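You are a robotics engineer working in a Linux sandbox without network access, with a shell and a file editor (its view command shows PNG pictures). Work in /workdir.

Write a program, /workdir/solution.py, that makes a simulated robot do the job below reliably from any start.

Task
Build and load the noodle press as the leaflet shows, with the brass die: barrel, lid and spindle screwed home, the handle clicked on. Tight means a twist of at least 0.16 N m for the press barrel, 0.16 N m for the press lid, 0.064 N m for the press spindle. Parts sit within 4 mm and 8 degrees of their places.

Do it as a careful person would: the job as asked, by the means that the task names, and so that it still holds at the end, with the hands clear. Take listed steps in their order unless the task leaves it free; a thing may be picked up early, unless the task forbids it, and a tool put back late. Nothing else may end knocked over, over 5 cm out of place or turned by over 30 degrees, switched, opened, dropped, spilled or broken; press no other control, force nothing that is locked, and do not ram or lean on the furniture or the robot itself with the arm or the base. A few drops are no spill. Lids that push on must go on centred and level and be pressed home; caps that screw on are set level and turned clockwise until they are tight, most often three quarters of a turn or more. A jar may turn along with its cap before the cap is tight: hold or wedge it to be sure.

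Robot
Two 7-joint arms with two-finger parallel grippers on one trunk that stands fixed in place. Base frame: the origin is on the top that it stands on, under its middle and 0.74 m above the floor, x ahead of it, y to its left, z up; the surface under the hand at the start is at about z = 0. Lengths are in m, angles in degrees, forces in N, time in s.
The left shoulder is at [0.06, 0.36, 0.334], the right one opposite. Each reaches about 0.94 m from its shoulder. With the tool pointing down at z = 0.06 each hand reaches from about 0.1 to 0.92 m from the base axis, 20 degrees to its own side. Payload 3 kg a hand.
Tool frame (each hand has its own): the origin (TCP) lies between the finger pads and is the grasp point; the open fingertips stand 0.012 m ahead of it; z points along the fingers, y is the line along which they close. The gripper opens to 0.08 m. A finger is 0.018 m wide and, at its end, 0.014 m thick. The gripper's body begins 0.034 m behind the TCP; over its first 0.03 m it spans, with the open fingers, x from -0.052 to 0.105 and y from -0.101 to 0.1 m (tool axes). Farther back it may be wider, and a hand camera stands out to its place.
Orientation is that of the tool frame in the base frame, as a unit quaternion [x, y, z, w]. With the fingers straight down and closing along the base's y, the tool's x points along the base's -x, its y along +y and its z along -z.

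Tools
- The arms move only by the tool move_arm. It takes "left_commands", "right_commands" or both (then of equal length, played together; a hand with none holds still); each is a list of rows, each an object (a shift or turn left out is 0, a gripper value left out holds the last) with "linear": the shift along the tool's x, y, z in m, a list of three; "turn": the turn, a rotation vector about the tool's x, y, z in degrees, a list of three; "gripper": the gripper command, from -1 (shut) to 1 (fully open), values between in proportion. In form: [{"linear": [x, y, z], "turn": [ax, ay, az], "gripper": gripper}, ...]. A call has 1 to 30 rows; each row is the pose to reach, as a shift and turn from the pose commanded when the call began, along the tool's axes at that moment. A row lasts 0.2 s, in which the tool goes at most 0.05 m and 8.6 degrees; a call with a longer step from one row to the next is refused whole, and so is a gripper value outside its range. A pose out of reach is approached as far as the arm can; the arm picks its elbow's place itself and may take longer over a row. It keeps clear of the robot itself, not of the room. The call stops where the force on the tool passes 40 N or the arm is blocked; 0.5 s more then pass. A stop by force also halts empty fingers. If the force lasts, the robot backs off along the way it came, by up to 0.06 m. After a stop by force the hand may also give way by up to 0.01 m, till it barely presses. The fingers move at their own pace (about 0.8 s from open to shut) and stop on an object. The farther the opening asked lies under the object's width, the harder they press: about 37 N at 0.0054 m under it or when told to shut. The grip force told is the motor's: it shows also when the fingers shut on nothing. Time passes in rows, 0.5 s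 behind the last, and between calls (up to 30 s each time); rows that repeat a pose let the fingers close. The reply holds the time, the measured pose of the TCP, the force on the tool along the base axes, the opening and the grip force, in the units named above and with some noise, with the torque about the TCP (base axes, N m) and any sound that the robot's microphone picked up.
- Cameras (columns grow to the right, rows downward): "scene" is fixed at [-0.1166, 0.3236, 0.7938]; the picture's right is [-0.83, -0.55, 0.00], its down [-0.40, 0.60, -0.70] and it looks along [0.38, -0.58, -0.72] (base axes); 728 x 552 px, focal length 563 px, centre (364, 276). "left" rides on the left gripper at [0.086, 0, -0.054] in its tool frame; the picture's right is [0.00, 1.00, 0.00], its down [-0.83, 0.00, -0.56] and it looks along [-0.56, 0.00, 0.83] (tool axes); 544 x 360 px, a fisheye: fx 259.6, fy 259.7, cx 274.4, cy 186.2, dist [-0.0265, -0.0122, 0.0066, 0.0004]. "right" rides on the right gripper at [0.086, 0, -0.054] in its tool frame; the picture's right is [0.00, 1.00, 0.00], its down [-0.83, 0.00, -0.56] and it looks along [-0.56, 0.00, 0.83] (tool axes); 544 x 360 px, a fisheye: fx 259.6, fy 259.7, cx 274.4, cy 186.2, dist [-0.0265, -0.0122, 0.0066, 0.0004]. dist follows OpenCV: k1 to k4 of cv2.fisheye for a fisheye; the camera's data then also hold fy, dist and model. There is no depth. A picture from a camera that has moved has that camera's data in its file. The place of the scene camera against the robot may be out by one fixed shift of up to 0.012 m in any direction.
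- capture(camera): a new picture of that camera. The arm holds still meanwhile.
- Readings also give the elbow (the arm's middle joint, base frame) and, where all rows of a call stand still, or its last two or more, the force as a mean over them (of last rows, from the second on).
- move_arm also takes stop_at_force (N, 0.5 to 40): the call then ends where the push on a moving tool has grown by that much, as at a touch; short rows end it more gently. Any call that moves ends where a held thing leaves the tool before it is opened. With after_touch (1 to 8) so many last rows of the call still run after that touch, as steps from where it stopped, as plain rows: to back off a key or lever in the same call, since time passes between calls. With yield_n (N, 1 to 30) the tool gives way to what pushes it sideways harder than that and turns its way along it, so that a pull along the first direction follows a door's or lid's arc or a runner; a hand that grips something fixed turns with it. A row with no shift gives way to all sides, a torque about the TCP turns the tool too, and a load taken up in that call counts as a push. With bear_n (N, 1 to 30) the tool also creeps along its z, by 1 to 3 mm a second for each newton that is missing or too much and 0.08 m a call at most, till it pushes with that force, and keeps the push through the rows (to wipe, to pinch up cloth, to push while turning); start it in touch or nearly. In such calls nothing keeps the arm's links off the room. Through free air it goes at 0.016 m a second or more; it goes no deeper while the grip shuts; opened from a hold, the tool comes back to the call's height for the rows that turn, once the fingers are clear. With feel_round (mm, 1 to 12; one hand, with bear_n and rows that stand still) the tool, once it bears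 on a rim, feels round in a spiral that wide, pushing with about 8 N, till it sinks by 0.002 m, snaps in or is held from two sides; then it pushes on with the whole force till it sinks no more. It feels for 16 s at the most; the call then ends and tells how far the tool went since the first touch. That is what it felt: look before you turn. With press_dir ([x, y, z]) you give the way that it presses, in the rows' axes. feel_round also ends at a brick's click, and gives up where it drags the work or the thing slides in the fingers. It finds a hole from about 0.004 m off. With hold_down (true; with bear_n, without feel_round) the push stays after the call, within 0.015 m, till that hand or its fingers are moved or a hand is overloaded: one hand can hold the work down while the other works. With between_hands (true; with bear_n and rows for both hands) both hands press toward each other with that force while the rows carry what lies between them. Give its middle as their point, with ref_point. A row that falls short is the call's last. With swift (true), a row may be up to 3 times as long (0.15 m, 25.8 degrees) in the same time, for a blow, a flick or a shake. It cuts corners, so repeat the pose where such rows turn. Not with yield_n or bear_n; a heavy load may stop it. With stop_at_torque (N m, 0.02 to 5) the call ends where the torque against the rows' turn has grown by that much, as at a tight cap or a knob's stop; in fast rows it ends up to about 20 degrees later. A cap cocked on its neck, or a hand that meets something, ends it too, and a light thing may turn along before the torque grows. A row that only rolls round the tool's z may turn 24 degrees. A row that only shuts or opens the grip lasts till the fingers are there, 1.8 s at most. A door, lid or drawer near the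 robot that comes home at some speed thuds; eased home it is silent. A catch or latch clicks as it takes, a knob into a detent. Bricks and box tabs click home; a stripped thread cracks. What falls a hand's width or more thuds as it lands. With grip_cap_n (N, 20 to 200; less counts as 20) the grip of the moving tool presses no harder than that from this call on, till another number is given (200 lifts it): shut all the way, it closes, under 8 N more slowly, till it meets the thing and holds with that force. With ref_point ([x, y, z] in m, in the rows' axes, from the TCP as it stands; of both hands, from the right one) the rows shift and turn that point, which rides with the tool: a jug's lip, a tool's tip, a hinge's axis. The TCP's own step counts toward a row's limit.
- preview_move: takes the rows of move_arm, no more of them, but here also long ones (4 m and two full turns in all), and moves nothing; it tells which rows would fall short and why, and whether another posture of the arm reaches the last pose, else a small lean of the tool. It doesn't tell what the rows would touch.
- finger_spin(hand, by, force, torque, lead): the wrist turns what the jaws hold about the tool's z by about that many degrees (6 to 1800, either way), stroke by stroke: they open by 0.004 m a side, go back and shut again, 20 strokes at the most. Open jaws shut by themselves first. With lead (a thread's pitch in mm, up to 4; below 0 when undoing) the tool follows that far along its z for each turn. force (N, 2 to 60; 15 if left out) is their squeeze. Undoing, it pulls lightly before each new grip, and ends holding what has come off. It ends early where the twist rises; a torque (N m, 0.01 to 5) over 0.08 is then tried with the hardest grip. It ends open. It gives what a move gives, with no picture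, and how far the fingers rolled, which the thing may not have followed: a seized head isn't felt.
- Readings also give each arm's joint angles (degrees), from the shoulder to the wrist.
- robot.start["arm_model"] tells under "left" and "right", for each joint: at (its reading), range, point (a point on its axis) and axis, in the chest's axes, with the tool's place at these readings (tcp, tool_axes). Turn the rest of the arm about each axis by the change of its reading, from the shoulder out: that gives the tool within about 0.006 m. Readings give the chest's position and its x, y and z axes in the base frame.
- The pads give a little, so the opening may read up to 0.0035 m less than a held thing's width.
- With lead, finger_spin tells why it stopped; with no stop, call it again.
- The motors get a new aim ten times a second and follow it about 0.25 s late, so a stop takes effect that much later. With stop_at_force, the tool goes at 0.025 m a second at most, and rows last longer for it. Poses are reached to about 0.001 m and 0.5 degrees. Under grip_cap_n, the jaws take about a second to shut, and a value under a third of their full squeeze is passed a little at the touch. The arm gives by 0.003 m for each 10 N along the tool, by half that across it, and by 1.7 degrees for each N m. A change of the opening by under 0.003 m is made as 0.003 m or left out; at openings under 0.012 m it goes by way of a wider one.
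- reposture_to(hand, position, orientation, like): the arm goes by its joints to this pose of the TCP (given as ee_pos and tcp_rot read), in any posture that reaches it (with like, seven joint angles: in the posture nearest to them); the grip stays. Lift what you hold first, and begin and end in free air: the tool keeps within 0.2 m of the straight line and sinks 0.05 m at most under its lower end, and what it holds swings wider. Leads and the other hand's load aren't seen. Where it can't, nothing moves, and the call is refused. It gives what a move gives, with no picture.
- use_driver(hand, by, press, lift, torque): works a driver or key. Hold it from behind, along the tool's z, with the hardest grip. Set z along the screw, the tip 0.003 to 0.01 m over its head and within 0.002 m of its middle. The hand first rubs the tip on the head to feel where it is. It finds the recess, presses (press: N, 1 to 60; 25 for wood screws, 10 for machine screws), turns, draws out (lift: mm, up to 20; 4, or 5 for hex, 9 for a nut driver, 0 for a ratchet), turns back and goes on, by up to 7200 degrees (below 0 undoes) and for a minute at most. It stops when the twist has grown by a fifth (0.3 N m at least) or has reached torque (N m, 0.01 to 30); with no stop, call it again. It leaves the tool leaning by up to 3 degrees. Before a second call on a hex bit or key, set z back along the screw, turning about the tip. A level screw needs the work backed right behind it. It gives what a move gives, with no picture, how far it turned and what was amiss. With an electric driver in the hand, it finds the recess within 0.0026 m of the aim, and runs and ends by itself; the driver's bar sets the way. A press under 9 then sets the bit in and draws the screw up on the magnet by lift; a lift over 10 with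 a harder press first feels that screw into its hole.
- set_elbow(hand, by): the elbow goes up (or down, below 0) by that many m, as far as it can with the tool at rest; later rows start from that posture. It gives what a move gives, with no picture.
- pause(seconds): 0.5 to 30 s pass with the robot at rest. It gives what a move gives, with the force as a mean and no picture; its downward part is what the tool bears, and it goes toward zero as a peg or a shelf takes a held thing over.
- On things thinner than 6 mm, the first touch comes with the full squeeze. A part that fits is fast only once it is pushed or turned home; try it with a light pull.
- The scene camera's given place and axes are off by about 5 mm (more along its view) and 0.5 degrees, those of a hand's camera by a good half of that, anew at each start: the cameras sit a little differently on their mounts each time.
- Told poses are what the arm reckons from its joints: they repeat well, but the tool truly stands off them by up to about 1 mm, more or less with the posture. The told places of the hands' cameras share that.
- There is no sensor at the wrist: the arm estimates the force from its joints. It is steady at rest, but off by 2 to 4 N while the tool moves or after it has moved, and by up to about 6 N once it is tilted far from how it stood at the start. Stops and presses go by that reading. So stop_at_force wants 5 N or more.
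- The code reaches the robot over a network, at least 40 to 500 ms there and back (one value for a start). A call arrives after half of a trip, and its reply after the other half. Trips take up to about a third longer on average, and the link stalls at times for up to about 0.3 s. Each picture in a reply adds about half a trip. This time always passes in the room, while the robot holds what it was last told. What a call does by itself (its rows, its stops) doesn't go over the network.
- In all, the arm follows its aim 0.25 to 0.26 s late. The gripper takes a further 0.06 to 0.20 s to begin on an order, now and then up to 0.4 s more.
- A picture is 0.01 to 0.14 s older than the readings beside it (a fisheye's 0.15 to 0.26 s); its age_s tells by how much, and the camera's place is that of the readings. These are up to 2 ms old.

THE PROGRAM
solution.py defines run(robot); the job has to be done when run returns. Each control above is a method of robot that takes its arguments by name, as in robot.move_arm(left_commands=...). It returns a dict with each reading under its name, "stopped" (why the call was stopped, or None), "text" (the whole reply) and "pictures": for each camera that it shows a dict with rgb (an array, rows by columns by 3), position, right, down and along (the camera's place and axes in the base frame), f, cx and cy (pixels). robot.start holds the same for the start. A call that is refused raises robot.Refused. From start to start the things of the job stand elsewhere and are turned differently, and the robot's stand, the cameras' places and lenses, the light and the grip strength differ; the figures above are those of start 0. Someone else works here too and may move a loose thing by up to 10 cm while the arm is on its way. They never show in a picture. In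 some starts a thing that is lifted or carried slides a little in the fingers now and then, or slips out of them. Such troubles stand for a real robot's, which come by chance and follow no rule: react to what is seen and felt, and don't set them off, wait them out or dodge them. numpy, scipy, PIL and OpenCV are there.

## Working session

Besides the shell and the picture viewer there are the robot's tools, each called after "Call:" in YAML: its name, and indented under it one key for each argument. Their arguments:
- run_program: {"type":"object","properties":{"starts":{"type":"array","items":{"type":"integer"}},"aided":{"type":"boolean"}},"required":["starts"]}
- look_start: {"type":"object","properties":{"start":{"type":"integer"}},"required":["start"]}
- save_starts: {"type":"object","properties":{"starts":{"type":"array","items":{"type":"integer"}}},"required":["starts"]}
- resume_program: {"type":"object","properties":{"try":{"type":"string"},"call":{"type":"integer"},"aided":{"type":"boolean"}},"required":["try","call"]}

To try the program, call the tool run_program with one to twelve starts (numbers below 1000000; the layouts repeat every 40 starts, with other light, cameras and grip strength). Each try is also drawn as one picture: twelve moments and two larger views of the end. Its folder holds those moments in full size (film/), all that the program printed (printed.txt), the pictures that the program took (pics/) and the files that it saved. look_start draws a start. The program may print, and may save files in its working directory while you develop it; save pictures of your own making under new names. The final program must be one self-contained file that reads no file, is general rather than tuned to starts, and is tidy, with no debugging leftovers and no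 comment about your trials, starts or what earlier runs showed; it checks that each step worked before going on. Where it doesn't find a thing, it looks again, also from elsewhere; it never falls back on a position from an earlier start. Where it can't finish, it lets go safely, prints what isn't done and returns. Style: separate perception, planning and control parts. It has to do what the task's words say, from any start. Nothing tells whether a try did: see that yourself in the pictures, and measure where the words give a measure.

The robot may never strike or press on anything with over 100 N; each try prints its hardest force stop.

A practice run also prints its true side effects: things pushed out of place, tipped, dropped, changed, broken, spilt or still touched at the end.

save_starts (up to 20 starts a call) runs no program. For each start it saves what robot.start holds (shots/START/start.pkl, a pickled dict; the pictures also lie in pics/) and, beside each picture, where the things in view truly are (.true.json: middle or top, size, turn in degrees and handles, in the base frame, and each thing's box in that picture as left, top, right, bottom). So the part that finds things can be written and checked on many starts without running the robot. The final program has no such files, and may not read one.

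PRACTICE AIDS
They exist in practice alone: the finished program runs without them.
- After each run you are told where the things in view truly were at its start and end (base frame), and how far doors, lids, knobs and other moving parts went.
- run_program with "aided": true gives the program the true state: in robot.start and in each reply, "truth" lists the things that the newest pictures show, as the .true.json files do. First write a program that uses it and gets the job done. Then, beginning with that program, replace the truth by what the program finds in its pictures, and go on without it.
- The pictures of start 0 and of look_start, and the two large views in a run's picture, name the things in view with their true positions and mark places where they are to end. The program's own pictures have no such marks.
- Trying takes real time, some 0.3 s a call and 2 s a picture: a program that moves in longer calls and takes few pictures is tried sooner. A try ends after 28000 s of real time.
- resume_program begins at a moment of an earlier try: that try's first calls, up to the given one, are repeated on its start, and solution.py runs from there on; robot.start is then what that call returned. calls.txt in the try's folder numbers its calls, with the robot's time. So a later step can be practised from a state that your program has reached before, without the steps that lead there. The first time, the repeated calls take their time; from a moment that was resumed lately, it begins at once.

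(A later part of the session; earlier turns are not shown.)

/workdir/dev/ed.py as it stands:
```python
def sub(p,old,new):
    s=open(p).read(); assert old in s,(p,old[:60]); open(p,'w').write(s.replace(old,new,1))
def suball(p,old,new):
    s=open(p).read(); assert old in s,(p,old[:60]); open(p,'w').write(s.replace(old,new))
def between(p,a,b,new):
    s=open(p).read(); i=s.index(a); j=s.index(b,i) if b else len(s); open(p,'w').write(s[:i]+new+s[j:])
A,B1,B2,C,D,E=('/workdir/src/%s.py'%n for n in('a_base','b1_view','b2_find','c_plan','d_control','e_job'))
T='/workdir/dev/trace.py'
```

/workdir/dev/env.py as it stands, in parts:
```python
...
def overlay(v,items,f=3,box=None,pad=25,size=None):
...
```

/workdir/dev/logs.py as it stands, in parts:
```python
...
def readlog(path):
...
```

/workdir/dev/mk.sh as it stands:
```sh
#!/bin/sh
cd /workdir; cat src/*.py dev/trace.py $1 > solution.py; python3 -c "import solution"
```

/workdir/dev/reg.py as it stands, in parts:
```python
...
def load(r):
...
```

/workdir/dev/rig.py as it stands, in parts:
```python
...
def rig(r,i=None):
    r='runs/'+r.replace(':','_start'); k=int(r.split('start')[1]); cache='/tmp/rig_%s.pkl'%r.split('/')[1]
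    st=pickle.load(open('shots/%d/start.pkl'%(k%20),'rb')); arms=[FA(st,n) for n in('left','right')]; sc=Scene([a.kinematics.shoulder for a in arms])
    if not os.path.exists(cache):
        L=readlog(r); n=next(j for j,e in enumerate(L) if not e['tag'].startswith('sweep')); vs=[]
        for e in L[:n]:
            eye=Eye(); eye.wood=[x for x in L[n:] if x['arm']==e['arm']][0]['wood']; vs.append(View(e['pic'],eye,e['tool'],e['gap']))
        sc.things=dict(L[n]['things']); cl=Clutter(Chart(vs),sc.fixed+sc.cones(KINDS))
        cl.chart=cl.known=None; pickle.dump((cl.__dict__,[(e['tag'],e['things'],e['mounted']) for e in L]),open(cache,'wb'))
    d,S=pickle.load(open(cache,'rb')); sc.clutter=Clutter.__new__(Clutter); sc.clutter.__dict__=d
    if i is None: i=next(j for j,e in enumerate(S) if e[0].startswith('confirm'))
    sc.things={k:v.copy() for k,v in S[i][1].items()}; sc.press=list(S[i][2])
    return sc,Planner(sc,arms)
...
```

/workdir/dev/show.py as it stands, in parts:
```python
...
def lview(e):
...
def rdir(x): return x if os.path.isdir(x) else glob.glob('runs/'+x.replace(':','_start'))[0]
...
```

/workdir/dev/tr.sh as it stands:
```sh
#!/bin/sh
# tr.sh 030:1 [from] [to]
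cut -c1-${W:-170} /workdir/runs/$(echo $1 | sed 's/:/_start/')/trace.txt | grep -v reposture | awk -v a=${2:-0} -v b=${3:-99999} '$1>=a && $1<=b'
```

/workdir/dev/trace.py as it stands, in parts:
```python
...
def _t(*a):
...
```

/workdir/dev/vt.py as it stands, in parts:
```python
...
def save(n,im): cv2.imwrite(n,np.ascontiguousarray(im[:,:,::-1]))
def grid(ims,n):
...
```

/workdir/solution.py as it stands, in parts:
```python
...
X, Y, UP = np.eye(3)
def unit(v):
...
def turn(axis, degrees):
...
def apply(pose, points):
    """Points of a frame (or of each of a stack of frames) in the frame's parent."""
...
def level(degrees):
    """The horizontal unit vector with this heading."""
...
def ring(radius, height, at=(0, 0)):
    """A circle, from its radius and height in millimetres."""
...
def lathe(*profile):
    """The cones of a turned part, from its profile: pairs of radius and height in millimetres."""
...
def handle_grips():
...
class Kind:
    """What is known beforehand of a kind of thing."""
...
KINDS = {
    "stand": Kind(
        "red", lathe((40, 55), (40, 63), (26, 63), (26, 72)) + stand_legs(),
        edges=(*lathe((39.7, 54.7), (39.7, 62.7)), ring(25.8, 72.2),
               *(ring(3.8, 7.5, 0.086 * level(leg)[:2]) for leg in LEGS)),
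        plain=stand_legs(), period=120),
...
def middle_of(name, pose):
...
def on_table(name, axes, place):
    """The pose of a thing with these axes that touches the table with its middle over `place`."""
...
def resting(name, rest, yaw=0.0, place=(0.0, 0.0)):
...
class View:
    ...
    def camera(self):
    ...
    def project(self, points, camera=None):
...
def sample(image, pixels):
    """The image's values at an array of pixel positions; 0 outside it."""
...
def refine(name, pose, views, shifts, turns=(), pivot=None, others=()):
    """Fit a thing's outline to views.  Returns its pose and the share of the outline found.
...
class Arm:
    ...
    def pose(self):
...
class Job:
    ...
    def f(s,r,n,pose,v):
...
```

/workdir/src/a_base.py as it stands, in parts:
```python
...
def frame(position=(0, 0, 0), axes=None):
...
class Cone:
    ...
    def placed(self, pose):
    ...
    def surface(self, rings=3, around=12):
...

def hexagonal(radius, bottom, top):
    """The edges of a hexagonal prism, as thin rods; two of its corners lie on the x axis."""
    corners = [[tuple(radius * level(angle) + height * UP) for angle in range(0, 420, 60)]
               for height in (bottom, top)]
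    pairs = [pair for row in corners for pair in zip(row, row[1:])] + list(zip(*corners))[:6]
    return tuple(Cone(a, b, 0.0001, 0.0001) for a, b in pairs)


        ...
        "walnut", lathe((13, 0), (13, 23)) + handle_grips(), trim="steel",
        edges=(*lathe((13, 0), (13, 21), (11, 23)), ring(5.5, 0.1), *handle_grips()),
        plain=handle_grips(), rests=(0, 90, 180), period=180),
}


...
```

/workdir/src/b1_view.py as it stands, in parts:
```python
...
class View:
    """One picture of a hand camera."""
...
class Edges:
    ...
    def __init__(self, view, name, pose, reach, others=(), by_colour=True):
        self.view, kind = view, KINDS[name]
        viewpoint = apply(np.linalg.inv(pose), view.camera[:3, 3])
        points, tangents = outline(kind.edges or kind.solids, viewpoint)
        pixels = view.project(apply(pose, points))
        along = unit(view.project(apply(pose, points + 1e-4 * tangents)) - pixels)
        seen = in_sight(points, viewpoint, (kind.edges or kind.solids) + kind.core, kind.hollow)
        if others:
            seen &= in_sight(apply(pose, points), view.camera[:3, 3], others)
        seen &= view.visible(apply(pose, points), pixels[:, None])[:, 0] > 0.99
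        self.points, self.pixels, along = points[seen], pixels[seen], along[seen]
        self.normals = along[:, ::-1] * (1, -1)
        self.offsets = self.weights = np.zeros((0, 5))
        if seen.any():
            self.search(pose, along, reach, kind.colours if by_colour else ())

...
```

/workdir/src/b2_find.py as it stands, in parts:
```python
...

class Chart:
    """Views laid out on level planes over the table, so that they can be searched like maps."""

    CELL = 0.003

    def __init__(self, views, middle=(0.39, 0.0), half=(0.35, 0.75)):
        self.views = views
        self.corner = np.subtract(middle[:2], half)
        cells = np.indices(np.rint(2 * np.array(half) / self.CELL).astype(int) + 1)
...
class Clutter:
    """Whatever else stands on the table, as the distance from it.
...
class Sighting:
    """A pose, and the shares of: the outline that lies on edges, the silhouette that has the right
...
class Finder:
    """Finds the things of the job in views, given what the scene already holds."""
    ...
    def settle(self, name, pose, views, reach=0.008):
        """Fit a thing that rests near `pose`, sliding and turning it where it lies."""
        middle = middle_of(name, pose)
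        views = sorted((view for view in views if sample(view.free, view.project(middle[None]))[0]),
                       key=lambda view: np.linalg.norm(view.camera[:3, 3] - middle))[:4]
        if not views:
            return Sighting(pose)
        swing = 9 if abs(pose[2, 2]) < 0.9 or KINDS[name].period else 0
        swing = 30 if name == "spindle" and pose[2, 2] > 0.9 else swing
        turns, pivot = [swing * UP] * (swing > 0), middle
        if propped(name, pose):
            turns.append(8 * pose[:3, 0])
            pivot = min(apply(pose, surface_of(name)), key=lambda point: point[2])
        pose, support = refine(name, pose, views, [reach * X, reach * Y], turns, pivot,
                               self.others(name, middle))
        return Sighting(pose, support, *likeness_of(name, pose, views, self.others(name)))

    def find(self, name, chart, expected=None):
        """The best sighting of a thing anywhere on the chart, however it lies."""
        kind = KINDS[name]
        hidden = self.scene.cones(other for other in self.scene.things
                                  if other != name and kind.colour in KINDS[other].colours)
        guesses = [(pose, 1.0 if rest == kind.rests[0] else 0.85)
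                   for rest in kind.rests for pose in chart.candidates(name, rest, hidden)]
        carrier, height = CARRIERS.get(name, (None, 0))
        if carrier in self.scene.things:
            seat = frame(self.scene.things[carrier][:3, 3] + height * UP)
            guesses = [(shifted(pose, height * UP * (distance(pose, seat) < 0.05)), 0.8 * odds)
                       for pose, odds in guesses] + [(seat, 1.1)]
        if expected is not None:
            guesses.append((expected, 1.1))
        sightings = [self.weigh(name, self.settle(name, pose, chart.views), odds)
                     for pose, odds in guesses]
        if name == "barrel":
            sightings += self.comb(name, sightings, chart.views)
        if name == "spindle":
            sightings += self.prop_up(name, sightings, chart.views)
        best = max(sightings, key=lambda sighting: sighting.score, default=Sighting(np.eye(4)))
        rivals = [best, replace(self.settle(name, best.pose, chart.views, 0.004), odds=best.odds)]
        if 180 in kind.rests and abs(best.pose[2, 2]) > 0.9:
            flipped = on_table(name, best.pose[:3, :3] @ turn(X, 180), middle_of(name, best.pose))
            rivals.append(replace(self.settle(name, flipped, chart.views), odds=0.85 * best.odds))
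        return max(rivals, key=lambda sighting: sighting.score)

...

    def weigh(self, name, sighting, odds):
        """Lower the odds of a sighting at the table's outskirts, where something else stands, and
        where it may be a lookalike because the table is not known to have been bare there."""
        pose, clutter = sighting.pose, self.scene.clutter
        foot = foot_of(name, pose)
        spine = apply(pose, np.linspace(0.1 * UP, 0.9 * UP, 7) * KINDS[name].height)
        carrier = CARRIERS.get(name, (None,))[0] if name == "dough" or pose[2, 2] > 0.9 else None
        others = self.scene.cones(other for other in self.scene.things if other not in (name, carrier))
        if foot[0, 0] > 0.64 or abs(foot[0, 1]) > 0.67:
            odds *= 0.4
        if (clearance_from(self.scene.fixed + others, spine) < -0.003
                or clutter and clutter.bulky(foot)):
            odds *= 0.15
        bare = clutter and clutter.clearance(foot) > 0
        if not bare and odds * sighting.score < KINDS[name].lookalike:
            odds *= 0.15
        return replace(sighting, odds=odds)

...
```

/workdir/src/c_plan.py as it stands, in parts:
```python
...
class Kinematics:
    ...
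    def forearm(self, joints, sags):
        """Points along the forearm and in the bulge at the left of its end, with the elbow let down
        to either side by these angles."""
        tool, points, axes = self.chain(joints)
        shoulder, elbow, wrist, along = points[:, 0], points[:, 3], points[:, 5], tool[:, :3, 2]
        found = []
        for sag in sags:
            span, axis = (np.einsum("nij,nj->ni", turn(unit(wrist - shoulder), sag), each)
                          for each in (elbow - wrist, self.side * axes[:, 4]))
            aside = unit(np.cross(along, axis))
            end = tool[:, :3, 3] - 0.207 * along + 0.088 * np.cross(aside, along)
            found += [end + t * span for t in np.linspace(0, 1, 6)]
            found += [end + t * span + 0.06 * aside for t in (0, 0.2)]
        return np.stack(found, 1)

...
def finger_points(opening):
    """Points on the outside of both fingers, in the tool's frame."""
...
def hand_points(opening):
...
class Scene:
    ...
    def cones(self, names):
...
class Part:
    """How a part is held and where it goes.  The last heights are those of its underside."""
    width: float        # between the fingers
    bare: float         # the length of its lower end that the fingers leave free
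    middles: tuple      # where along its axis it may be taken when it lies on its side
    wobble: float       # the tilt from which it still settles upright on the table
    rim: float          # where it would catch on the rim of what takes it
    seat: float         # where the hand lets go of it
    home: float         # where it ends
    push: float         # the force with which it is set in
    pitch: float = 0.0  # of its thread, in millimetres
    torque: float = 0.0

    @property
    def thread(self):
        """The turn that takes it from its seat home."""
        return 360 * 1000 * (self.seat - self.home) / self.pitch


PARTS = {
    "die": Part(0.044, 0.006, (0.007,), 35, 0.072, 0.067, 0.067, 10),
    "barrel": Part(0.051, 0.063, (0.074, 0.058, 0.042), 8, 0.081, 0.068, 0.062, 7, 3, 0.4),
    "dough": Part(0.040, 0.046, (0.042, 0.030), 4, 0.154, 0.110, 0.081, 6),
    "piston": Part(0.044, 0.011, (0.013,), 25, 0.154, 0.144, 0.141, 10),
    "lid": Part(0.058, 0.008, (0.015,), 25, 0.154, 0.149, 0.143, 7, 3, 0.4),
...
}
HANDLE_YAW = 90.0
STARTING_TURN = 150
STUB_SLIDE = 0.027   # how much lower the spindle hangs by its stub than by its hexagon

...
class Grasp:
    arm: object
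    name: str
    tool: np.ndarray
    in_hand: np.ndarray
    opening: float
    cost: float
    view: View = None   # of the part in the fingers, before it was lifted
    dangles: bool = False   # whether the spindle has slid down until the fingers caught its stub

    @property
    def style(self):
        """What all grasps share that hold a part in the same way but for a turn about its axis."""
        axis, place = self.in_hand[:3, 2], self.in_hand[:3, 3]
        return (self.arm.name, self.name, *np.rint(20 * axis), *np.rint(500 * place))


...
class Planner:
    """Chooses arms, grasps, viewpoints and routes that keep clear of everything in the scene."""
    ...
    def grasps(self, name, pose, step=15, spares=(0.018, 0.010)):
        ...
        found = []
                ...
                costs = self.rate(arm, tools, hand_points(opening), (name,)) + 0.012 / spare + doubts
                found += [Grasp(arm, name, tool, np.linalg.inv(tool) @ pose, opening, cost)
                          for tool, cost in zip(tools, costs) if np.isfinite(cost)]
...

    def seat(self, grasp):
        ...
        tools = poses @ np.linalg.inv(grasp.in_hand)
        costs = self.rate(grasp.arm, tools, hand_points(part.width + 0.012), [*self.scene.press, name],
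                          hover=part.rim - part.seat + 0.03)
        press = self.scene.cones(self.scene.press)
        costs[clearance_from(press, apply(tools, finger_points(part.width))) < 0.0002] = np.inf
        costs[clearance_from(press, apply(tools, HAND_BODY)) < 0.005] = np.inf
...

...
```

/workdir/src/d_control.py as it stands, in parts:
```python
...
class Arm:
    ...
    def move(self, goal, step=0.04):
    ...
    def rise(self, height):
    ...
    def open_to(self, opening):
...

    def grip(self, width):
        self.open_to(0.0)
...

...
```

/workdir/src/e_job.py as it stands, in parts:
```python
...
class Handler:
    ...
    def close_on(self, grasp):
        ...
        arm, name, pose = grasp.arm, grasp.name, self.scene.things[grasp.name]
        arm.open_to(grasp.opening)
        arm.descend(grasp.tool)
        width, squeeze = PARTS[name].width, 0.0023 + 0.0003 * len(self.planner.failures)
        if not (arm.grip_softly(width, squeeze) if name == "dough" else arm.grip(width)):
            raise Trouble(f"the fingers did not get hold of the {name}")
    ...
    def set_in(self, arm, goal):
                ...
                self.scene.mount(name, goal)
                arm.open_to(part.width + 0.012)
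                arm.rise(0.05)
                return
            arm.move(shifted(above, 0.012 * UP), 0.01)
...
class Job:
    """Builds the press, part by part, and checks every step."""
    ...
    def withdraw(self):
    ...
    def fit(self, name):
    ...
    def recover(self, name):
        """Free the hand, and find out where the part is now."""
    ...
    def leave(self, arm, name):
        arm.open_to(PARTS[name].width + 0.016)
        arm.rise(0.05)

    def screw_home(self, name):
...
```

```bash
cd /workdir && cat > dev/h1.py <<'EOF'
from show import *
import solution as S
hub=Kind("steel", lathe((13,0),(13,23)), edges=(*lathe((13,0),(13,21),(11,23)), ring(5.5,0.1)), core=handle_grips())
S.KINDS['hub']=hub
def faces(pose,v):
    out=[]
    for z,sg in((0.0,-1),(0.023,1)):
        c=apply(pose,z*UP); cos=sg*pose[:3,2]@unit(v.camera[:3,3]-c)
        if cos>0.35:
            an=sample(v.light,v.project(apply(pose,np.array([r*level(a)+z*UP for r in(.0075,.009) for a in range(0,360,20)]))))
            ce=sample(v.light,v.project(apply(pose,np.array([r*level(a)+z*UP for r in(.001,.003) for a in range(0,360,60)]))))
            return '%s c%.2f sd%.2f dk%+.2f'%('top' if sg>0 else 'soc',cos,an.std(),ce.mean()-np.median(an))
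    return ' '*24
def test(r,grp):
    L=readlog(rdir(r)) if isinstance(r,str) else r
    vs=[lview(L[i]) for i in grp]; t=[t for t in L[grp[-1]]['truth'] if 'handle' in t['name']][0]
    p=resting('handle',0,t['yaw'],np.array(t['centre']))
    p,_=refine('handle',p,vs,[.005*X,.005*Y],[5*UP],middle_of('handle',p))
    row=[];fs=[]
    for roll in(0,90,180,270):
        q=on_table('handle',p[:3,:3]@turn(X,roll),middle_of('handle',p))
        q,_=refine('handle',q,vs,[.003*X,.003*Y],[2*UP],middle_of('handle',q))
        q2,s=refine('hub',q,vs,[.001*X,.001*Y]); row.append('%.2f'%s); fs.append([faces(q,v) for v in vs])
    print(grp,'tilt',t['tilt'],row)
    for k in range(len(vs)): print('      ',' | '.join(f[k] for f in fs))
if __name__=='__main__':
    L=readlog(rdir('056:48'))
    for g in([59],[61,62],[63],[79,80],[81],[97,98],[99],[115,116]): test(L,g)
    for r in ('056:13','056:7','050:6','050:8','050:9','050:19','050:44'):
        L=readlog(rdir(r)); test(L,[i for i,e in enumerate(L) if e['tag']=='confirm handle'][-1:])
EOF
python3 dev/h1.py
```

```text
Traceback (most recent call last):
  File "/workdir/dev/h1.py", line 28, in <module>
    for g in([59],[61,62],[63],[79,80],[81],[97,98],[99],[115,116]): test(L,g)
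                                                                     ~~~~^^^^^
  File "/workdir/dev/h1.py", line 23, in test
    q2,s=refine('hub',q,vs,[.001*X,.001*Y]); row.append('%.2f'%s); fs.append([faces(q,v) for v in vs])
         ~~~~~~^^^^^^^^^^^^^^^^^^^^^^^^^^^^
  File "<string>", line 537, in refine
  File "<string>", line 448, in __init__
KeyError: 'hub'
```

```bash
cd /workdir && sed -i "s/^import solution as S$//; s/^S.KINDS/KINDS/" dev/h1.py && python3 dev/h1.py; sed -i 's/^import solution as S$//' dev/s7.py
```

```text
[59] tilt 0 ['0.54', '0.27', '0.42', '0.28']
       top c0.95 sd0.06 dk+0.00 |                          | soc c0.95 sd0.06 dk+0.00 |                         
[61, 62] tilt 90 ['0.54', '0.53', '0.40', '0.43']
       top c0.94 sd0.34 dk+0.11 |                          | soc c0.94 sd0.35 dk+0.09 |                         
       top c0.93 sd0.25 dk+0.32 |                          | soc c0.93 sd0.26 dk+0.33 |                         
[63] tilt 90 ['0.42', '0.48', '0.32', '0.38']
       top c0.88 sd0.35 dk+0.01 |                          | soc c0.88 sd0.36 dk+0.01 |                         
[79, 80] tilt 88 ['0.56', '0.62', '0.45', '0.50']
       top c0.97 sd0.33 dk+0.05 |                          | soc c0.97 sd0.34 dk+0.03 |                         
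       top c0.86 sd0.21 dk+0.30 | top c0.47 sd0.05 dk-0.05 | soc c0.85 sd0.22 dk+0.26 | soc c0.46 sd0.03 dk-0.02
[81] tilt 88 ['0.42', '0.45', '0.31', '0.29']
       top c0.89 sd0.35 dk+0.02 |                          | soc c0.89 sd0.36 dk+0.02 |                         
[97, 98] tilt 88 ['0.57', '0.62', '0.48', '0.48']
       top c0.97 sd0.31 dk+0.06 |                          | soc c0.97 sd0.32 dk+0.05 |                         
       top c0.86 sd0.22 dk+0.27 | top c0.47 sd0.05 dk+0.01 | soc c0.85 sd0.22 dk+0.26 | soc c0.47 sd0.02 dk+0.01
[99] tilt 88 ['0.40', '0.50', '0.30', '0.37']
       top c0.87 sd0.36 dk+0.04 |                          | soc c0.87 sd0.37 dk+0.04 |                         
[115, 116] tilt 0 ['0.64', '0.41', '0.41', '0.45']
       top c0.97 sd0.06 dk+0.02 |                          | soc c0.97 sd0.05 dk+0.02 |                         
       top c0.81 sd0.04 dk+0.01 | top c0.55 sd0.20 dk+0.07 | soc c0.81 sd0.05 dk+0.01 | soc c0.54 sd0.12 dk+0.04
[53] tilt 0 ['0.67', '0.37', '0.41', '0.34']
       top c0.79 sd0.03 dk-0.01 |                          | soc c0.79 sd0.03 dk-0.01 |                         
[46] tilt 0 ['0.53', '0.22', '0.36', '0.20']
       top c0.77 sd0.06 dk-0.00 |                          | soc c0.77 sd0.06 dk+0.00 |                         
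[43] tilt 0 ['0.64', '0.25', '0.47', '0.25']
       top c0.89 sd0.06 dk-0.02 |                          | soc c0.89 sd0.06 dk-0.02 |                         
[44] tilt 0 ['0.62', '0.36', '0.42', '0.33']
       top c0.95 sd0.07 dk+0.01 |                          | soc c0.95 sd0.07 dk+0.01 |                         
[48] tilt 0 ['0.60', '0.20', '0.37', '0.19']
       top c0.79 sd0.02 dk+0.00 |                          | soc c0.79 sd0.02 dk+0.00 |                         
[49] tilt 0 ['0.58', '0.24', '0.37', '0.17']
       top c0.77 sd0.03 dk-0.00 |                          | soc c0.77 sd0.03 dk-0.01 |                         
[44] tilt 0 ['0.59', '0.25', '0.35', '0.28']
       top c0.78 sd0.11 dk-0.02 |                          | soc c0.78 sd0.11 dk-0.02 |                         
```

```bash
cd /workdir && cat dev/x_soft.py | head -40; sed -n 60,100p dev/trace.py; grep -n "left the tool" runs/056_start48/calls.txt | head; sed -n 1,3p runs/056_start48/calls.txt; awk '$0 ~ /89[0-9]\.|90[0-9]\./' runs/056_start48/calls.txt | head -20 | cut -c1-150
```

```text
def run(robot):
    J=_J['job']=Job(robot); L,R=J.arms
    def dough(r): 
        t=[t for t in r.get('truth') or [] if 'roll' in t['name']]; return t[0] if t else None
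    t=dough(robot.start)
    if t is None: print('unseen'); return
    for a in J.arms: a.open_to(.058); a.rise(max(.36-a.aim[2,3],0))
    arm=L; R.reposture(R.kinematics.posture(Mover.home(R))); R.reposture(R.PARKED)
    log=open('soft.txt','w')
    def say(*a): print(*a,file=log,flush=True)
    def look():
        return dough(robot.capture(camera=arm.name))
    def go(o):
        r=arm.send([{"gripper": float(np.clip(o / 0.04 - 1, -1, 1))}]); return r
    for yaw in (-90,-30,-150):
        c=np.array(t['centre']); tool=frame((c[0],c[1],0.0615),hand_axes(yaw))
        if yaw==-90: arm.reposture(arm.kinematics.posture(shifted(tool,.25*UP)))
        arm.move(shifted(tool,.06*UP)); arm.descend(tool)
        say('yaw',yaw,'dough',t['yaw'],'rel15',(t['yaw']-yaw)%30,'rel45',(t['yaw']-yaw)%45)
        line=''
        for opening in np.arange(0.039,0.035,-0.00025):
            go(0.046); r=go(opening); g0,f0=arm.gap,arm.reading('finger_force'); fs=[]
            for k in range(2): J.link.call('pause',seconds=0.5); fs.append(arm.reading('finger_force'))
            line+='  %.2f%s:%.1f/%.1f>%.1f/%.1f'%(opening*1000,'L'*bool(r['stopped']),g0*1000,f0,arm.gap*1000,np.mean(fs))
            if np.mean(fs)>=0.75 and arm.gap<0.0378: break
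        say(line)
        go(arm.gap); t1=look()
        arm.rise(.04); arm.move(shifted(arm.aim,(0,0,.1))); arm.move(shifted(tool,.02*UP)); t2=look()
        say('  shift',_r(np.array(t1['centre'])-c,1000,0),t1['yaw']-t['yaw'],'lifted',_r(np.array(t2['centre'])-t1['centre'],1000,0),t2['tilt'],arm.gap,arm.reading('finger_force'))
        arm.move(shifted(tool,.001*UP),.005); arm.open_to(.058); arm.rise(.06); t=look()
_wrap(Mover,'cross',None,lambda s,r,a,g:None if r else _t('  no cross',a.name,_r(a.aim[:3,3],1,2),_r(a.joints,1,0),'->',_r(g[:3,3],1,2),_r(a.kinematics.posture(g),1,0)))
_wrap(Mover,'climb',lambda s,a:_t('  CLIMB',a.name,_r(a.aim[:3,3],1,2)))
_wrap(Arm,'wipe',None,lambda s,r,*a:_t('  wipe',_r(s.pose[:3,3]),_r(s.reading('force'),1)))
_wrap(Arm,'feel',None,lambda s,r,h,f,**k:_t('  feel',r,'to %.4f at'%h,_r(s.pose[:3,3]),'part z %.4f'%(s.pose@s.grasp.in_hand)[2,3] if s.grasp else '',_r(s.reading('force'),1)) if r or f!=12 else None)
_wrap(Arm,'grip_softly',None,lambda s,r,w,q:_t('  soft',s.gap,s.reading('finger_force'),r,q))
_wrap(Arm,'grip',None,lambda s,r,w:_t('  grip',r,s.gap,s.reading('finger_force'),_r(s.pose[:3,3]),_r(s.reading('force'),1)) if not r else None)
_wrap(Arm,'orbit',None,lambda s,r,*a:_t('  orbit',_r((s.pose@s.grasp.in_hand)[:3,3]),_r(s.reading('force'),1)))
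_wrap(Arm,'spin',None,lambda s,r,*a:_t('  spin',s.name,r,_r(s.pose[:3,3])))
_Tr=Trouble.__init__
Trouble.__init__=lambda s,m:(_Tr(s,m),_t('TROUBLE',m[:140]))[0]
def run(robot):
    _J['job']=Job(robot)
    try: _J['job'].run()
    finally:
        _t('END'); pickle.dump(_LOG,open('log.pkl','wb'))
1 0.8 s move_arm
2 2.0 s move_arm
3 2.8 s move_arm
366 890.7 s move_arm
367 891.2 s preview_move
368 892.7 s move_arm
369 893.9 s pause
370 895.0 s pause
371 896.1 s pause
372 897.2 s pause
373 898.3 s pause
374 899.5 s pause
375 900.6 s pause
376 901.7 s pause
377 902.8 s pause
378 904.1 s move_arm
379 905.7 s move_arm
380 905.9 s preview_move
381 909.1 s move_arm
382 909.2 s capture
383 909.5 s preview_move
```

```bash
cd /workdir && ls dev; cat dev/x_drop.py | head -50
```

```text
base0.py
c1.py
c2.py
c3.py
c4.py
collect1.py
crop.py
ed.py
env.py
fit0.py
h1.py
kin.py
lay.py
lib.py
logs.py
mk.sh
p1.py
p2.py
p3.py
p4.py
p5.py
p6.py
q1.py
q10.py
q11.py
q12.py
q13.py
q14.py
q15.py
q16.py
q17.py
q2.py
q3.py
q4.py
q5.py
q6.py
q7.py
q8.py
q9.py
r1.py
r10.py
r11.py
r11.sh
r2.py
r3.py
r4.py
r5.py
r6.py
r7.py
r8.py
r9.py
reg.py
rig.py
s1.py
s2.py
s3.py
s4.py
s5.py
s6.py
s7.py
show.py
sum.sh
t1.py
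t2.py
t3.py
t4.py
t5.py
tr.sh
trace.py
vt.py
x_drop.py
x_look.py
x_probe.py
x_soft.py


# dev only: let each part fall once, tilted, over a free place
_rng=np.random.default_rng(); _dropped=set(); _carry=Handler.carry
_WHICH=set(PARTS)
def _carry2(self,arm,goal):
    n=arm.grasp.name
    if n in _WHICH and n not in _dropped:
        _dropped.add(n); pl=self.planner; pts,_=pl.burden(arm)
        want=_rng.choice([45,70,90]) if n!='barrel' else _rng.choice([0,20]); h=_rng.uniform(.05,.12)
        best=None
        for spot in pl.spots(n,np.array([.38,.1*arm.side,0]),4):
            tools=np.array([frame(spot+(h+.03)*UP,hand_axes(y,l)) for y in range(0,360,30) for l in range(-90,91,15)])
            tilt=np.array([tilt_of(t@arm.grasp.in_hand) for t in tools])
            c=pl.rate(arm,tools,pts,(n,))*.2+np.abs(tilt-want)/10
            if best is None or c.min()<best[0]: best=(c.min(),tools[np.argmin(c)])
        self.mover.travel(arm,best[1]); _t('DROP',n,'tilt %.0f'%tilt_of(best[1]@arm.grasp.in_hand),_r(best[1][:3,3]))
        g=arm.grasp; arm.open_to(.08); arm.grasp=g; arm.check_hold()
    return _carry(self,arm,goal)
Handler.carry=_carry2
```

```bash
cd /workdir && cat dev/x_probe.py | head -30; cat dev/env.py | head -30
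```

```text
def run(robot):
    import re
    J=_J['job']=Job(robot); L,R=J.arms; rng=np.random.default_rng(1)
    for a in J.arms: a.open_to(.06); a.rise(max(.36-a.aim[2,3],0))
    L.reposture(L.kinematics.solve(Mover.home(L)[None])[0][0]); L.reposture(L.PARKED)
    out=[]
    for batch in range(3):
      R.reposture(R.kinematics.solve(frame([(.36,-.1,.2),(.36,.1,.2),(.36,-.3,.25)][batch],hand_axes([30,50,0][batch]))[None])[0][0])
      n=0
      while n<(300,400,150)[batch]:
        if batch==0: p=(rng.uniform(-.02,.16),rng.uniform(-.14,.1),rng.choice([.02,.02,.06,.1,.2,.3]))
        elif batch==1: p=(rng.uniform(-.02,.25),rng.uniform(.05,.36),rng.choice([.02,.02,.06,.1,.2,.3,.4]))
        else: p=(rng.uniform(.05,.3),rng.uniform(-.45,-.15),rng.choice([.02,.02,.06,.1]))
        yaw=rng.uniform(-180,180); lean=rng.choice([0,0,15,30,45,60,-15,-30,-45,-60])
        g=frame(p,hand_axes(yaw,lean)); first=R.joints; (last,),m=R.kinematics.solve(g[None])
        if m[0]<3: continue
        n+=1
        qs=first+(1-np.linspace(1,0,31)[1:,None]**1.6)*(last-first)
        way=R.kinematics.tools(qs)
        r=robot.preview_move(right_commands=R.rows(way))['text']
        out.append(dict(way=way,qs=qs,text=r,q0=first,left=L.joints))
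    pickle.dump(out,open('prev.pkl','wb')); print(len(out))
import sys,glob,time,pickle,os
sys.path.insert(0,'/workdir/dev')
from logs import readlog,save,grid
exec(''.join(open(f).read() for f in sorted(glob.glob('/workdir/src/*.py'))))
np.set_printoptions(precision=4,suppress=True,linewidth=170)
RUNS=sorted(glob.glob('runs/026_*')+glob.glob('runs/027_*'))
NAMES={'brass vermicelli die':'die','rice dough roll':'dough','press piston':'piston','press barrel':'barrel','press lid':'lid','press spindle':'spindle','press handle':'handle','dough saucer':'saucer','spindle block':'block','steel ribbon die':'ribbon','leaflet':'leaflet'}
HT=dict(die=.014,dough=.06,piston=.024,barrel=.092,lid=.037,spindle=.1,handle=.023,saucer=.014,block=.03,ribbon=.014,leaflet=.265)
def true_pose(n,t):
    R=turn(UP,t['yaw'])@turn(Y,t['tilt']) if t['tilt']>45 else turn(UP,t['yaw'])
    return frame(np.array(t['centre'])-R[:,2]*HT[n]/2,R)
def truth(es):
    T={}
    for e in es:
        for t in e['truth']:
            if t['name'] in NAMES: T[NAMES[t['name']]]=true_pose(NAMES[t['name']],t)
    if 'ribbon' in T: T['stand']=frame((T['ribbon'][0,3]+.05,T['ribbon'][1,3]-.24,0))
    return T
def mkview(e,eyes):
    v=View(e['pic'],eyes[e['arm']],e['tool'],e['gap']); v.rgb=e['pic']['rgb']; v.tag=e['tag']; return v
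def set_wood(eyes,L):
    for a,eye in eyes.items():
        vs=[mkview(e,eyes) for e in L if e['tag']=='survey' and e['arm']==a]
        G=box_points(np.linspace(.15,.5,30),np.linspace(-.6,.5,80),(0,))
        eye.wood=np.median(np.vstack([sample(v.chroma,v.project(G))[sample(v.free,v.project(G))>.99] for v in vs]),0)
def overlay(v,items,f=3,box=None,pad=25,size=None):
    im=cv2.resize(v.rgb,None,fx=f,fy=f,interpolation=cv2.INTER_CUBIC); allp=[]
    im=np.clip(im*(110/max(np.median(v.rgb),60)),0,255).astype(np.uint8)
    cs,_=cv2.findContours(cv2.resize(v.free,None,fx=f,fy=f).round().astype(np.uint8),cv2.RETR_LIST,cv2.CHAIN_APPROX_NONE); cv2.drawContours(im,cs,-1,(255,0,255),1)
    for j,(n,pose) in enumerate(items):
```

```bash
cd /workdir && cat > /tmp/e1.py <<'EOF'
exec(open('/workdir/dev/ed.py').read())
sub(A,'''def hexagonal(radius''','''HUB_EDGES = (*lathe((13, 0), (13, 21), (11, 23)), ring(5.5, 0.1))


def hexagonal(radius''')
sub(A,'''        edges=(*lathe((13, 0), (13, 21), (11, 23)), ring(5.5, 0.1), *handle_grips()),
        plain=handle_grips(), rests=(0, 90, 180), period=180),
}
''','''        edges=HUB_EDGES + handle_grips(), plain=handle_grips(), rests=(0, 90, 180), period=180),
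}
SHAPES = {**KINDS, "hub": Kind("steel", HUB_EDGES, core=handle_grips())}
''')
sub(B1,'''self.view, kind = view, KINDS[name]''','''self.view, kind = view, SHAPES[name]''')
sub(B2,'''class Chart:''','''def facing(views, point, count=4):
    """The nearest few of the views that have this point in sight."""
    return sorted((view for view in views if sample(view.free, view.project(point[None]))[0]),
                  key=lambda view: np.linalg.norm(view.camera[:3, 3] - point))[:count]


def hub_likeness(pose, views):
    """How well the handle's hub suits this pose: by its outline, and by its flat ends, which
    shine evenly but for the dark socket in the lower one."""
    pose, merit = refine("hub", pose, views, [0.001 * X, 0.001 * Y])
    for view in views:
        for height, outward in ((0, -1), (23, 1)):
            sight = unit(view.camera[:3, 3] - apply(pose, height / 1000 * UP))
            if outward * sight @ pose[:3, 2] > 0.6:
                face, middle = (sample(view.light, view.project(ring(radius, height).placed(pose).surface()))
                                for radius in (8.3, 2.5))
                merit *= np.interp(face.std(), (0.13, 0.25), (1, 0.4))
                merit *= 1 if (np.median(face) - middle.mean() > 0.25) == (height == 0) else 0.7
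    return merit


class Chart:''')
sub(B2,'''        views = sorted((view for view in views if sample(view.free, view.project(middle[None]))[0]),
                       key=lambda view: np.linalg.norm(view.camera[:3, 3] - middle))[:4]
''','''        views = facing(views, middle)
''')
sub(B2,'''        best = max(sightings, key=lambda sighting: sighting.score, default=Sighting(np.eye(4)))
''','''        best = max(sightings, key=lambda sighting: sighting.score, default=Sighting(np.eye(4)))
        if name == "handle" and best.score > kind.least:
            return self.roll(best, facing(chart.views, middle_of(name, best.pose), 2))
''')
sub(B2,'''    def weigh(self, name, sighting, odds):''','''    def roll(self, sighting, views):
        """The handle's grips look the same however it is rolled about them; go by its hub."""
        axes, place = sighting.pose[:3, :3], middle_of("handle", sighting.pose)
        fits = [self.settle("handle", on_table("handle", axes @ turn(X, angle), place), views, 0.004)
                for angle in range(0, 360, 90)]
        best = max(fits, key=lambda fit: hub_likeness(fit.pose, views) * (1 + 0.1 * fit.pose[2, 2]))
        return replace(best, odds=sighting.odds)

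    def weigh(self, name, sighting, odds):''')
# grip width
sub(C,'''    opening: float
    cost: float
''','''    width: float
    opening: float
    cost: float
''')
sub(C,'''        found = []
        for spare in spares:
            opening = min(PARTS[name].width + spare, 0.08)
''','''        found, width = [], GRIP_WIDTH if name == "handle" and pose[2, 2] < 0.7 else PARTS[name].width
        for spare in spares:
            opening = min(width + spare, 0.08)
''')
sub(C,'''np.linalg.inv(tool) @ pose, opening, cost)''','''np.linalg.inv(tool) @ pose, width, opening, cost)''')
sub(C,'''HANDLE_YAW = 90.0
''','''HANDLE_YAW = 90.0
GRIP_WIDTH = 0.018   # of the handle's grips, by which it is taken when it has rolled over
''')
sub(C,'''hand_points(part.width + 0.012), [*self.scene.press, name],''','''hand_points(grasp.width + 0.012), [*self.scene.press, name],''')
sub(C,'''finger_points(part.width))) < 0.0002''','''finger_points(grasp.width))) < 0.0002''')
sub(E,'''        width, squeeze = PARTS[name].width, 0.0023 + 0.0003 * len(self.planner.failures)
''','''        width, squeeze = grasp.width, 0.0023 + 0.0003 * len(self.planner.failures)
''')
sub(E,'''        arm.open_to(grasp.opening)
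        arm.rise(Planner.HOVER)
''','''        arm.release(grasp.opening, Planner.HOVER)
''')
sub(E,'''                arm.open_to(part.width + 0.012)
                arm.rise(0.05)
                return''','''                arm.release(arm.grasp.width + 0.012, 0.05)
                return''')
sub(E,'''        arm.open_to(PARTS[name].width + 0.016)
        arm.rise(0.05)
''','''        arm.release(PARTS[name].width + 0.016, 0.05)
''')
sub(D,'''    def grip(self, width):''','''    def release(self, opening, height):
        """Open and rise; if one finger is under the part, draw back from it first."""
        self.open_to(opening)
        if abs(self.aim[2, 1]) > 0.1:
            self.move(self.aim @ frame(-0.03 * UP), 0.01)
        self.rise(height)

    def grip(self, width):''')
EOF
python3 /tmp/e1.py; dev/mk.sh; cat > dev/x_resume.py <<'EOF'


# dev only: go on from a logged state (dev/resume.json: run, index, name)
def _restore(robot):
    import json,sys,os
    cfg=json.load(open('/workdir/dev/resume.json')); r='/workdir/runs/'+cfg['run'].replace(':','_start'); k=int(r.split('start')[1])
    st=pickle.load(open('/workdir/shots/%d/start.pkl'%(k%20),'rb')) if 'arm_model' not in robot.start else robot.start
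    robot.start.setdefault('arm_model',st['arm_model']); robot.start.setdefault('chest position',st['chest position'])
    J=_J['job']=Job(robot); L=pickle.load(open(r+'/log.pkl','rb')); e=L[cfg['index']]
    def view(x):
        a=next(a for a in J.arms if a.name==x['arm']); p=dict(x['pic'],rgb=cv2.imdecode(x['png'],1)); return View(p,a.eye,x['tool'],x['gap'])
    for a in J.arms:
        x=[x for x in L[:cfg['index']+1] if x['arm']==a.name][-1]; a.eye.wood=x['wood']
        a.parked=bool(np.abs(a.joints-a.PARKED).max()<12)
    n=next(j for j,x in enumerate(L) if not x['tag'].startswith('sweep'))
    J.scene.things=dict(L[n]['things']); J.scene.clutter=Clutter(Chart([view(x) for x in L[:n]]),J.scene.fixed+J.scene.cones(KINDS))
    for a in J.arms: a.eye.mount=[x for x in L if x['arm']==a.name and not x['tag'].startswith(('sweep','calib'))or x is L[-1]][0]['mount']
    J.scene.things={k:v.copy() for k,v in e['things'].items()}; J.scene.press=list(e['mounted'])
    return J,cfg
def _body(J,cfg):
    names=list(PARTS); J.recover(cfg['name'])
    for n in names[names.index(cfg['name']):]: J.fit(n)
def run(robot):
    J,cfg=_restore(robot); _J['name']=cfg['name']
    try:
        try: _body(J,cfg); print('done')
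        except Trouble as t: print('Stopped',t)
        J.withdraw()
    finally:
        _t('END'); pickle.dump(_LOG,open('log.pkl','wb'))
EOF
echo '{"run":"056:48","index":61,"name":"handle"}' > dev/resume.json
cat > dev/h2.py <<'EOF'
from show import *
from rig import rig
for r in sys.argv[1:]:
    L=readlog(rdir(r)); sc,pl=rig(r) if os.path.exists('/tmp/rig_'+r.replace(':','_start')+'.pkl') or L[0]['tag'].startswith('sweep') else rig('056:48'); out=[]
    n=next(j for j,e in enumerate(L) if not e['tag'].startswith('sweep'))
    groups=[list(range(n))] if n else []
    for i,e in enumerate(L):
        if e['tag']=='confirm handle': groups.append([i])
        if e['tag']=='search handle' and L[i-1]['tag']==e['tag'] and (not groups or groups[-1][-1]!=i-1): groups.append([i-1,i])
    for g in groups:
        vs=[lview(L[i]) for i in g]
        if len(g)>2:
            for v,i in zip(vs,g): v.eye.wood=[x for x in L[n:] if x['arm']==L[i]['arm']][0]['wood']
        t=[t for i in g for t in L[i]['truth'] if 'handle' in t['name']]
        if not t: continue
        t=t[-1]; F=Finder(sc); s=F.settle('handle',resting('handle',0,t['yaw'],np.array(t['centre'])),vs); vs=facing(vs,np.array(t['centre']),2)
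        fits=[F.settle('handle',on_table('handle',s.pose[:3,:3]@turn(X,a),middle_of('handle',s.pose)),vs,.004) for a in range(0,360,90)]
        out.append('%s t%s %s'%(g if len(g)<3 else 'sw',t['tilt'],' '.join('%02.0f'%(100*hub_likeness(f.pose,vs)) for f in fits)))
    print(r,' | '.join(out))
EOF
python3 dev/h2.py 056:48 056:13 056:7 050:6 050:8 050:9 050:19 050:44 050:45 050:47 050:49 050:84 049:53 049:4
```

```text
056:48 sw t0 71 48 22 50 | [59] t0 54 28 29 28 | [61, 62] t90 09 53 03 43 | [63] t90 17 48 09 38 | [79, 80] t88 14 62 05 50 | [81] t88 17 45 08 29 | [97, 98] t88 13 62 06 48 | [99] t88 16 50 08 37 | [115, 116] t0 64 41 20 45 | [117, 118] t0 67 50 21 43 | [119] t0 63 30 25 28
056:13 sw t0 72 49 23 55 | [44] t0 51 29 24 23 | [45, 46] t0 68 44 21 47 | [47] t0 49 28 23 24 | [48, 49] t0 72 38 23 49 | [50] t0 51 24 17 20 | [51, 52] t0 69 41 22 33 | [53] t0 68 37 28 35
056:7 sw t0 73 57 23 50 | [46] t0 53 21 25 19
050:6 sw t0 69 48 22 51 | [43] t0 64 25 33 24
050:8 sw t0 72 52 22 53 | [44] t0 62 36 30 33
050:9 sw t0 18 37 07 33 | [48] t0 60 21 26 19
050:19 sw t0 68 42 21 40 | [49] t0 58 23 18 17
050:44 sw t0 75 48 25 52 | [44] t0 59 25 24 28
050:45 sw t0 74 54 24 46 | [44] t0 59 14 18 22 | [45, 46] t0 66 49 22 36 | [47] t0 53 15 25 20
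050:47 sw t0 72 56 21 50 | [47] t0 56 27 28 26
050:49 sw t0 63 51 20 49 | [44] t0 64 28 17 20 | [45, 46] t0 62 33 20 38 | [47] t0 60 24 30 24
050:84 sw t0 75 51 24 60 | [43] t0 60 28 25 33
049:53 sw t0 77 46 24 51 | [53] t0 64 20 25 38 | [54, 55] t0 65 52 19 39 | [56] t0 63 23 20 25
049:4 sw t0 75 55 24 62 | [44] t0 56 26 22 28
```

```bash
cd /workdir && python3 - <<'EOF'
import sys; sys.path.insert(0,'dev')
from show import *
from rig import rig
r='050:9'; L=readlog(rdir(r)); sc,pl=rig(r); n=next(j for j,e in enumerate(L) if not e['tag'].startswith('sweep'))
vs=[lview(L[i]) for i in range(n)]
for i,v in enumerate(vs): v.eye.wood=[x for x in L[n:] if x['arm']==L[i]['arm']][0]['wood']
t=[t for i in range(n) for t in L[i]['truth'] if 'handle' in t['name']][-1]; print(t['centre'])
F=Finder(sc); s=F.settle('handle',resting('handle',0,t['yaw'],np.array(t['centre'])),vs); vs=facing(vs,np.array(t['centre']),2)
s=F.settle('handle',s.pose,vs,.004)
save('v/a.png',grid([overlay(v,[('handle',s.pose)],size=330) for v in vs],2))
EOF
dev/mk.sh dev/x_resume.py
```

```text
[0.149, -0.008, 0.012]
```

View /workdir/v/a.png

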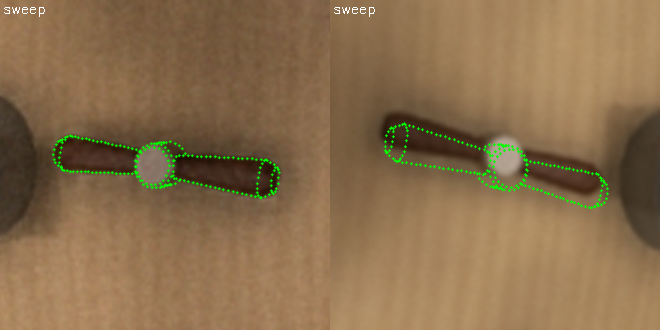

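Call:
resume_program:
  try: "056_start48"
  call: 379
  aided: true

```text
start 48: the program ran to its end; ended at 1012 s after 54 calls; force stops 0; side effects: none; picture: runs/057_start48/film.png
truly, at the start (base frame, m): brass vermicelli die middle [0.313, -0.268, 0.007], turned -30.0 degrees; rice dough roll middle [0.454, 0.144, 0.034], turned 81.0 degrees; press piston middle [0.453, -0.429, 0.012], turned 105.0 degrees; press barrel middle [0.296, -0.036, 0.03], turned 56.0 degrees; press lid middle [0.222, -0.165, 0.019], turned -20.0 degrees; press spindle middle [0.467, -0.249, 0.056], turned -51.0 degrees; press handle middle [0.199, -0.569, 0.012], turned 32.0 degrees; leaflet middle [0.651, -0.276, 0.133], turned -95.0 degrees; spindle block middle [0.467, -0.249, 0.015], turned 129.0 degrees; dough saucer middle [0.454, 0.144, 0.007], turned 81.0 degrees; steel ribbon die middle [0.26, 0.08, 0.007], turned -90.0 degrees
truly, at the end (base frame, m): brass vermicelli die middle [0.31, -0.16, 0.074], turned 66.0 degrees; rice dough roll middle [0.311, -0.16, 0.111], turned 51.0 degrees; press piston middle [0.31, -0.16, 0.153], turned 138.0 degrees; press barrel middle [0.31, -0.16, 0.108], turned 30.0 degrees; press lid middle [0.31, -0.16, 0.162], turned -80.0 degrees; press spindle middle [0.31, -0.16, 0.217], turned -52.0 degrees; press handle middle [0.31, -0.16, 0.264], turned -93.0 degrees
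done
```

```bash
cd /workdir && W=190 dev/tr.sh 057:48
```

```text
 905.7 RECOVER handle [0.212, -0.569, 0.166]
 919.3  see 1 handle 0.60 True err [1.0, 1.2, 0.0] tilt 90/90 yaw 32/32.0
 919.3 FIT handle
 919.3  plan handle right press lean 10->80 open 0.036 cost 2.3 cpu 0.9
 931.8  see 2 handle 0.55 True err [-0.7, 0.1, 0.0] tilt 90/90 yaw 32/32.0
 943.9  gripped 3 0.38/1.00 moved [-1.0, -0.0, -0.0] 0.0 deg err [-1.7, -0.2, 0.0] tilt 90/88 yaw 32/32.0 gap 0.0174 
 956.9  slide 4 0.27 [-0.3, 0.0, -2.6] 3.1 deg err [2.1, -2.9, 1.3] tilt 1/3 yaw -87/-92.0 (before err [-0.4, -3.3, 0.8] tilt 0/3 yaw -90/-92.0)
 962.9   feel True to 0.2603 at [316.4, -131.3, 277.6] part z 0.2652 [-2.8, 0.3, 0.6]
 966.7    move_arm stopped in row 1 (right hand): it sank and bears again, or is held from two sides; the commanded pose is now the measured one  
 966.7   round [-0.2, -2.7, -11.5] [316.2, -134.0, 266.1] part z 0.2533 [-3.7, -1.1, 3.8]
 992.4    move_arm stopped in row 16 (right hand): the force on the tool changed by as much as snap 
 992.4   feel True to 0.2500 at [310.0, -161.0, 268.6]  [-0.9, -1.2, 0.9]
 995.5   feel True to 0.2746 at [309.8, -161.3, 268.6]  [0.7, 0.5, -1.1]
1000.0  on_press 5 0.55/0.82 moved [-0.0, 0.0, -1.3] 3.5 deg err [0.8, -1.0, 1.8] tilt 0/0 yaw 87/-93.0 gap 0.0422 
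1011.5 END
```

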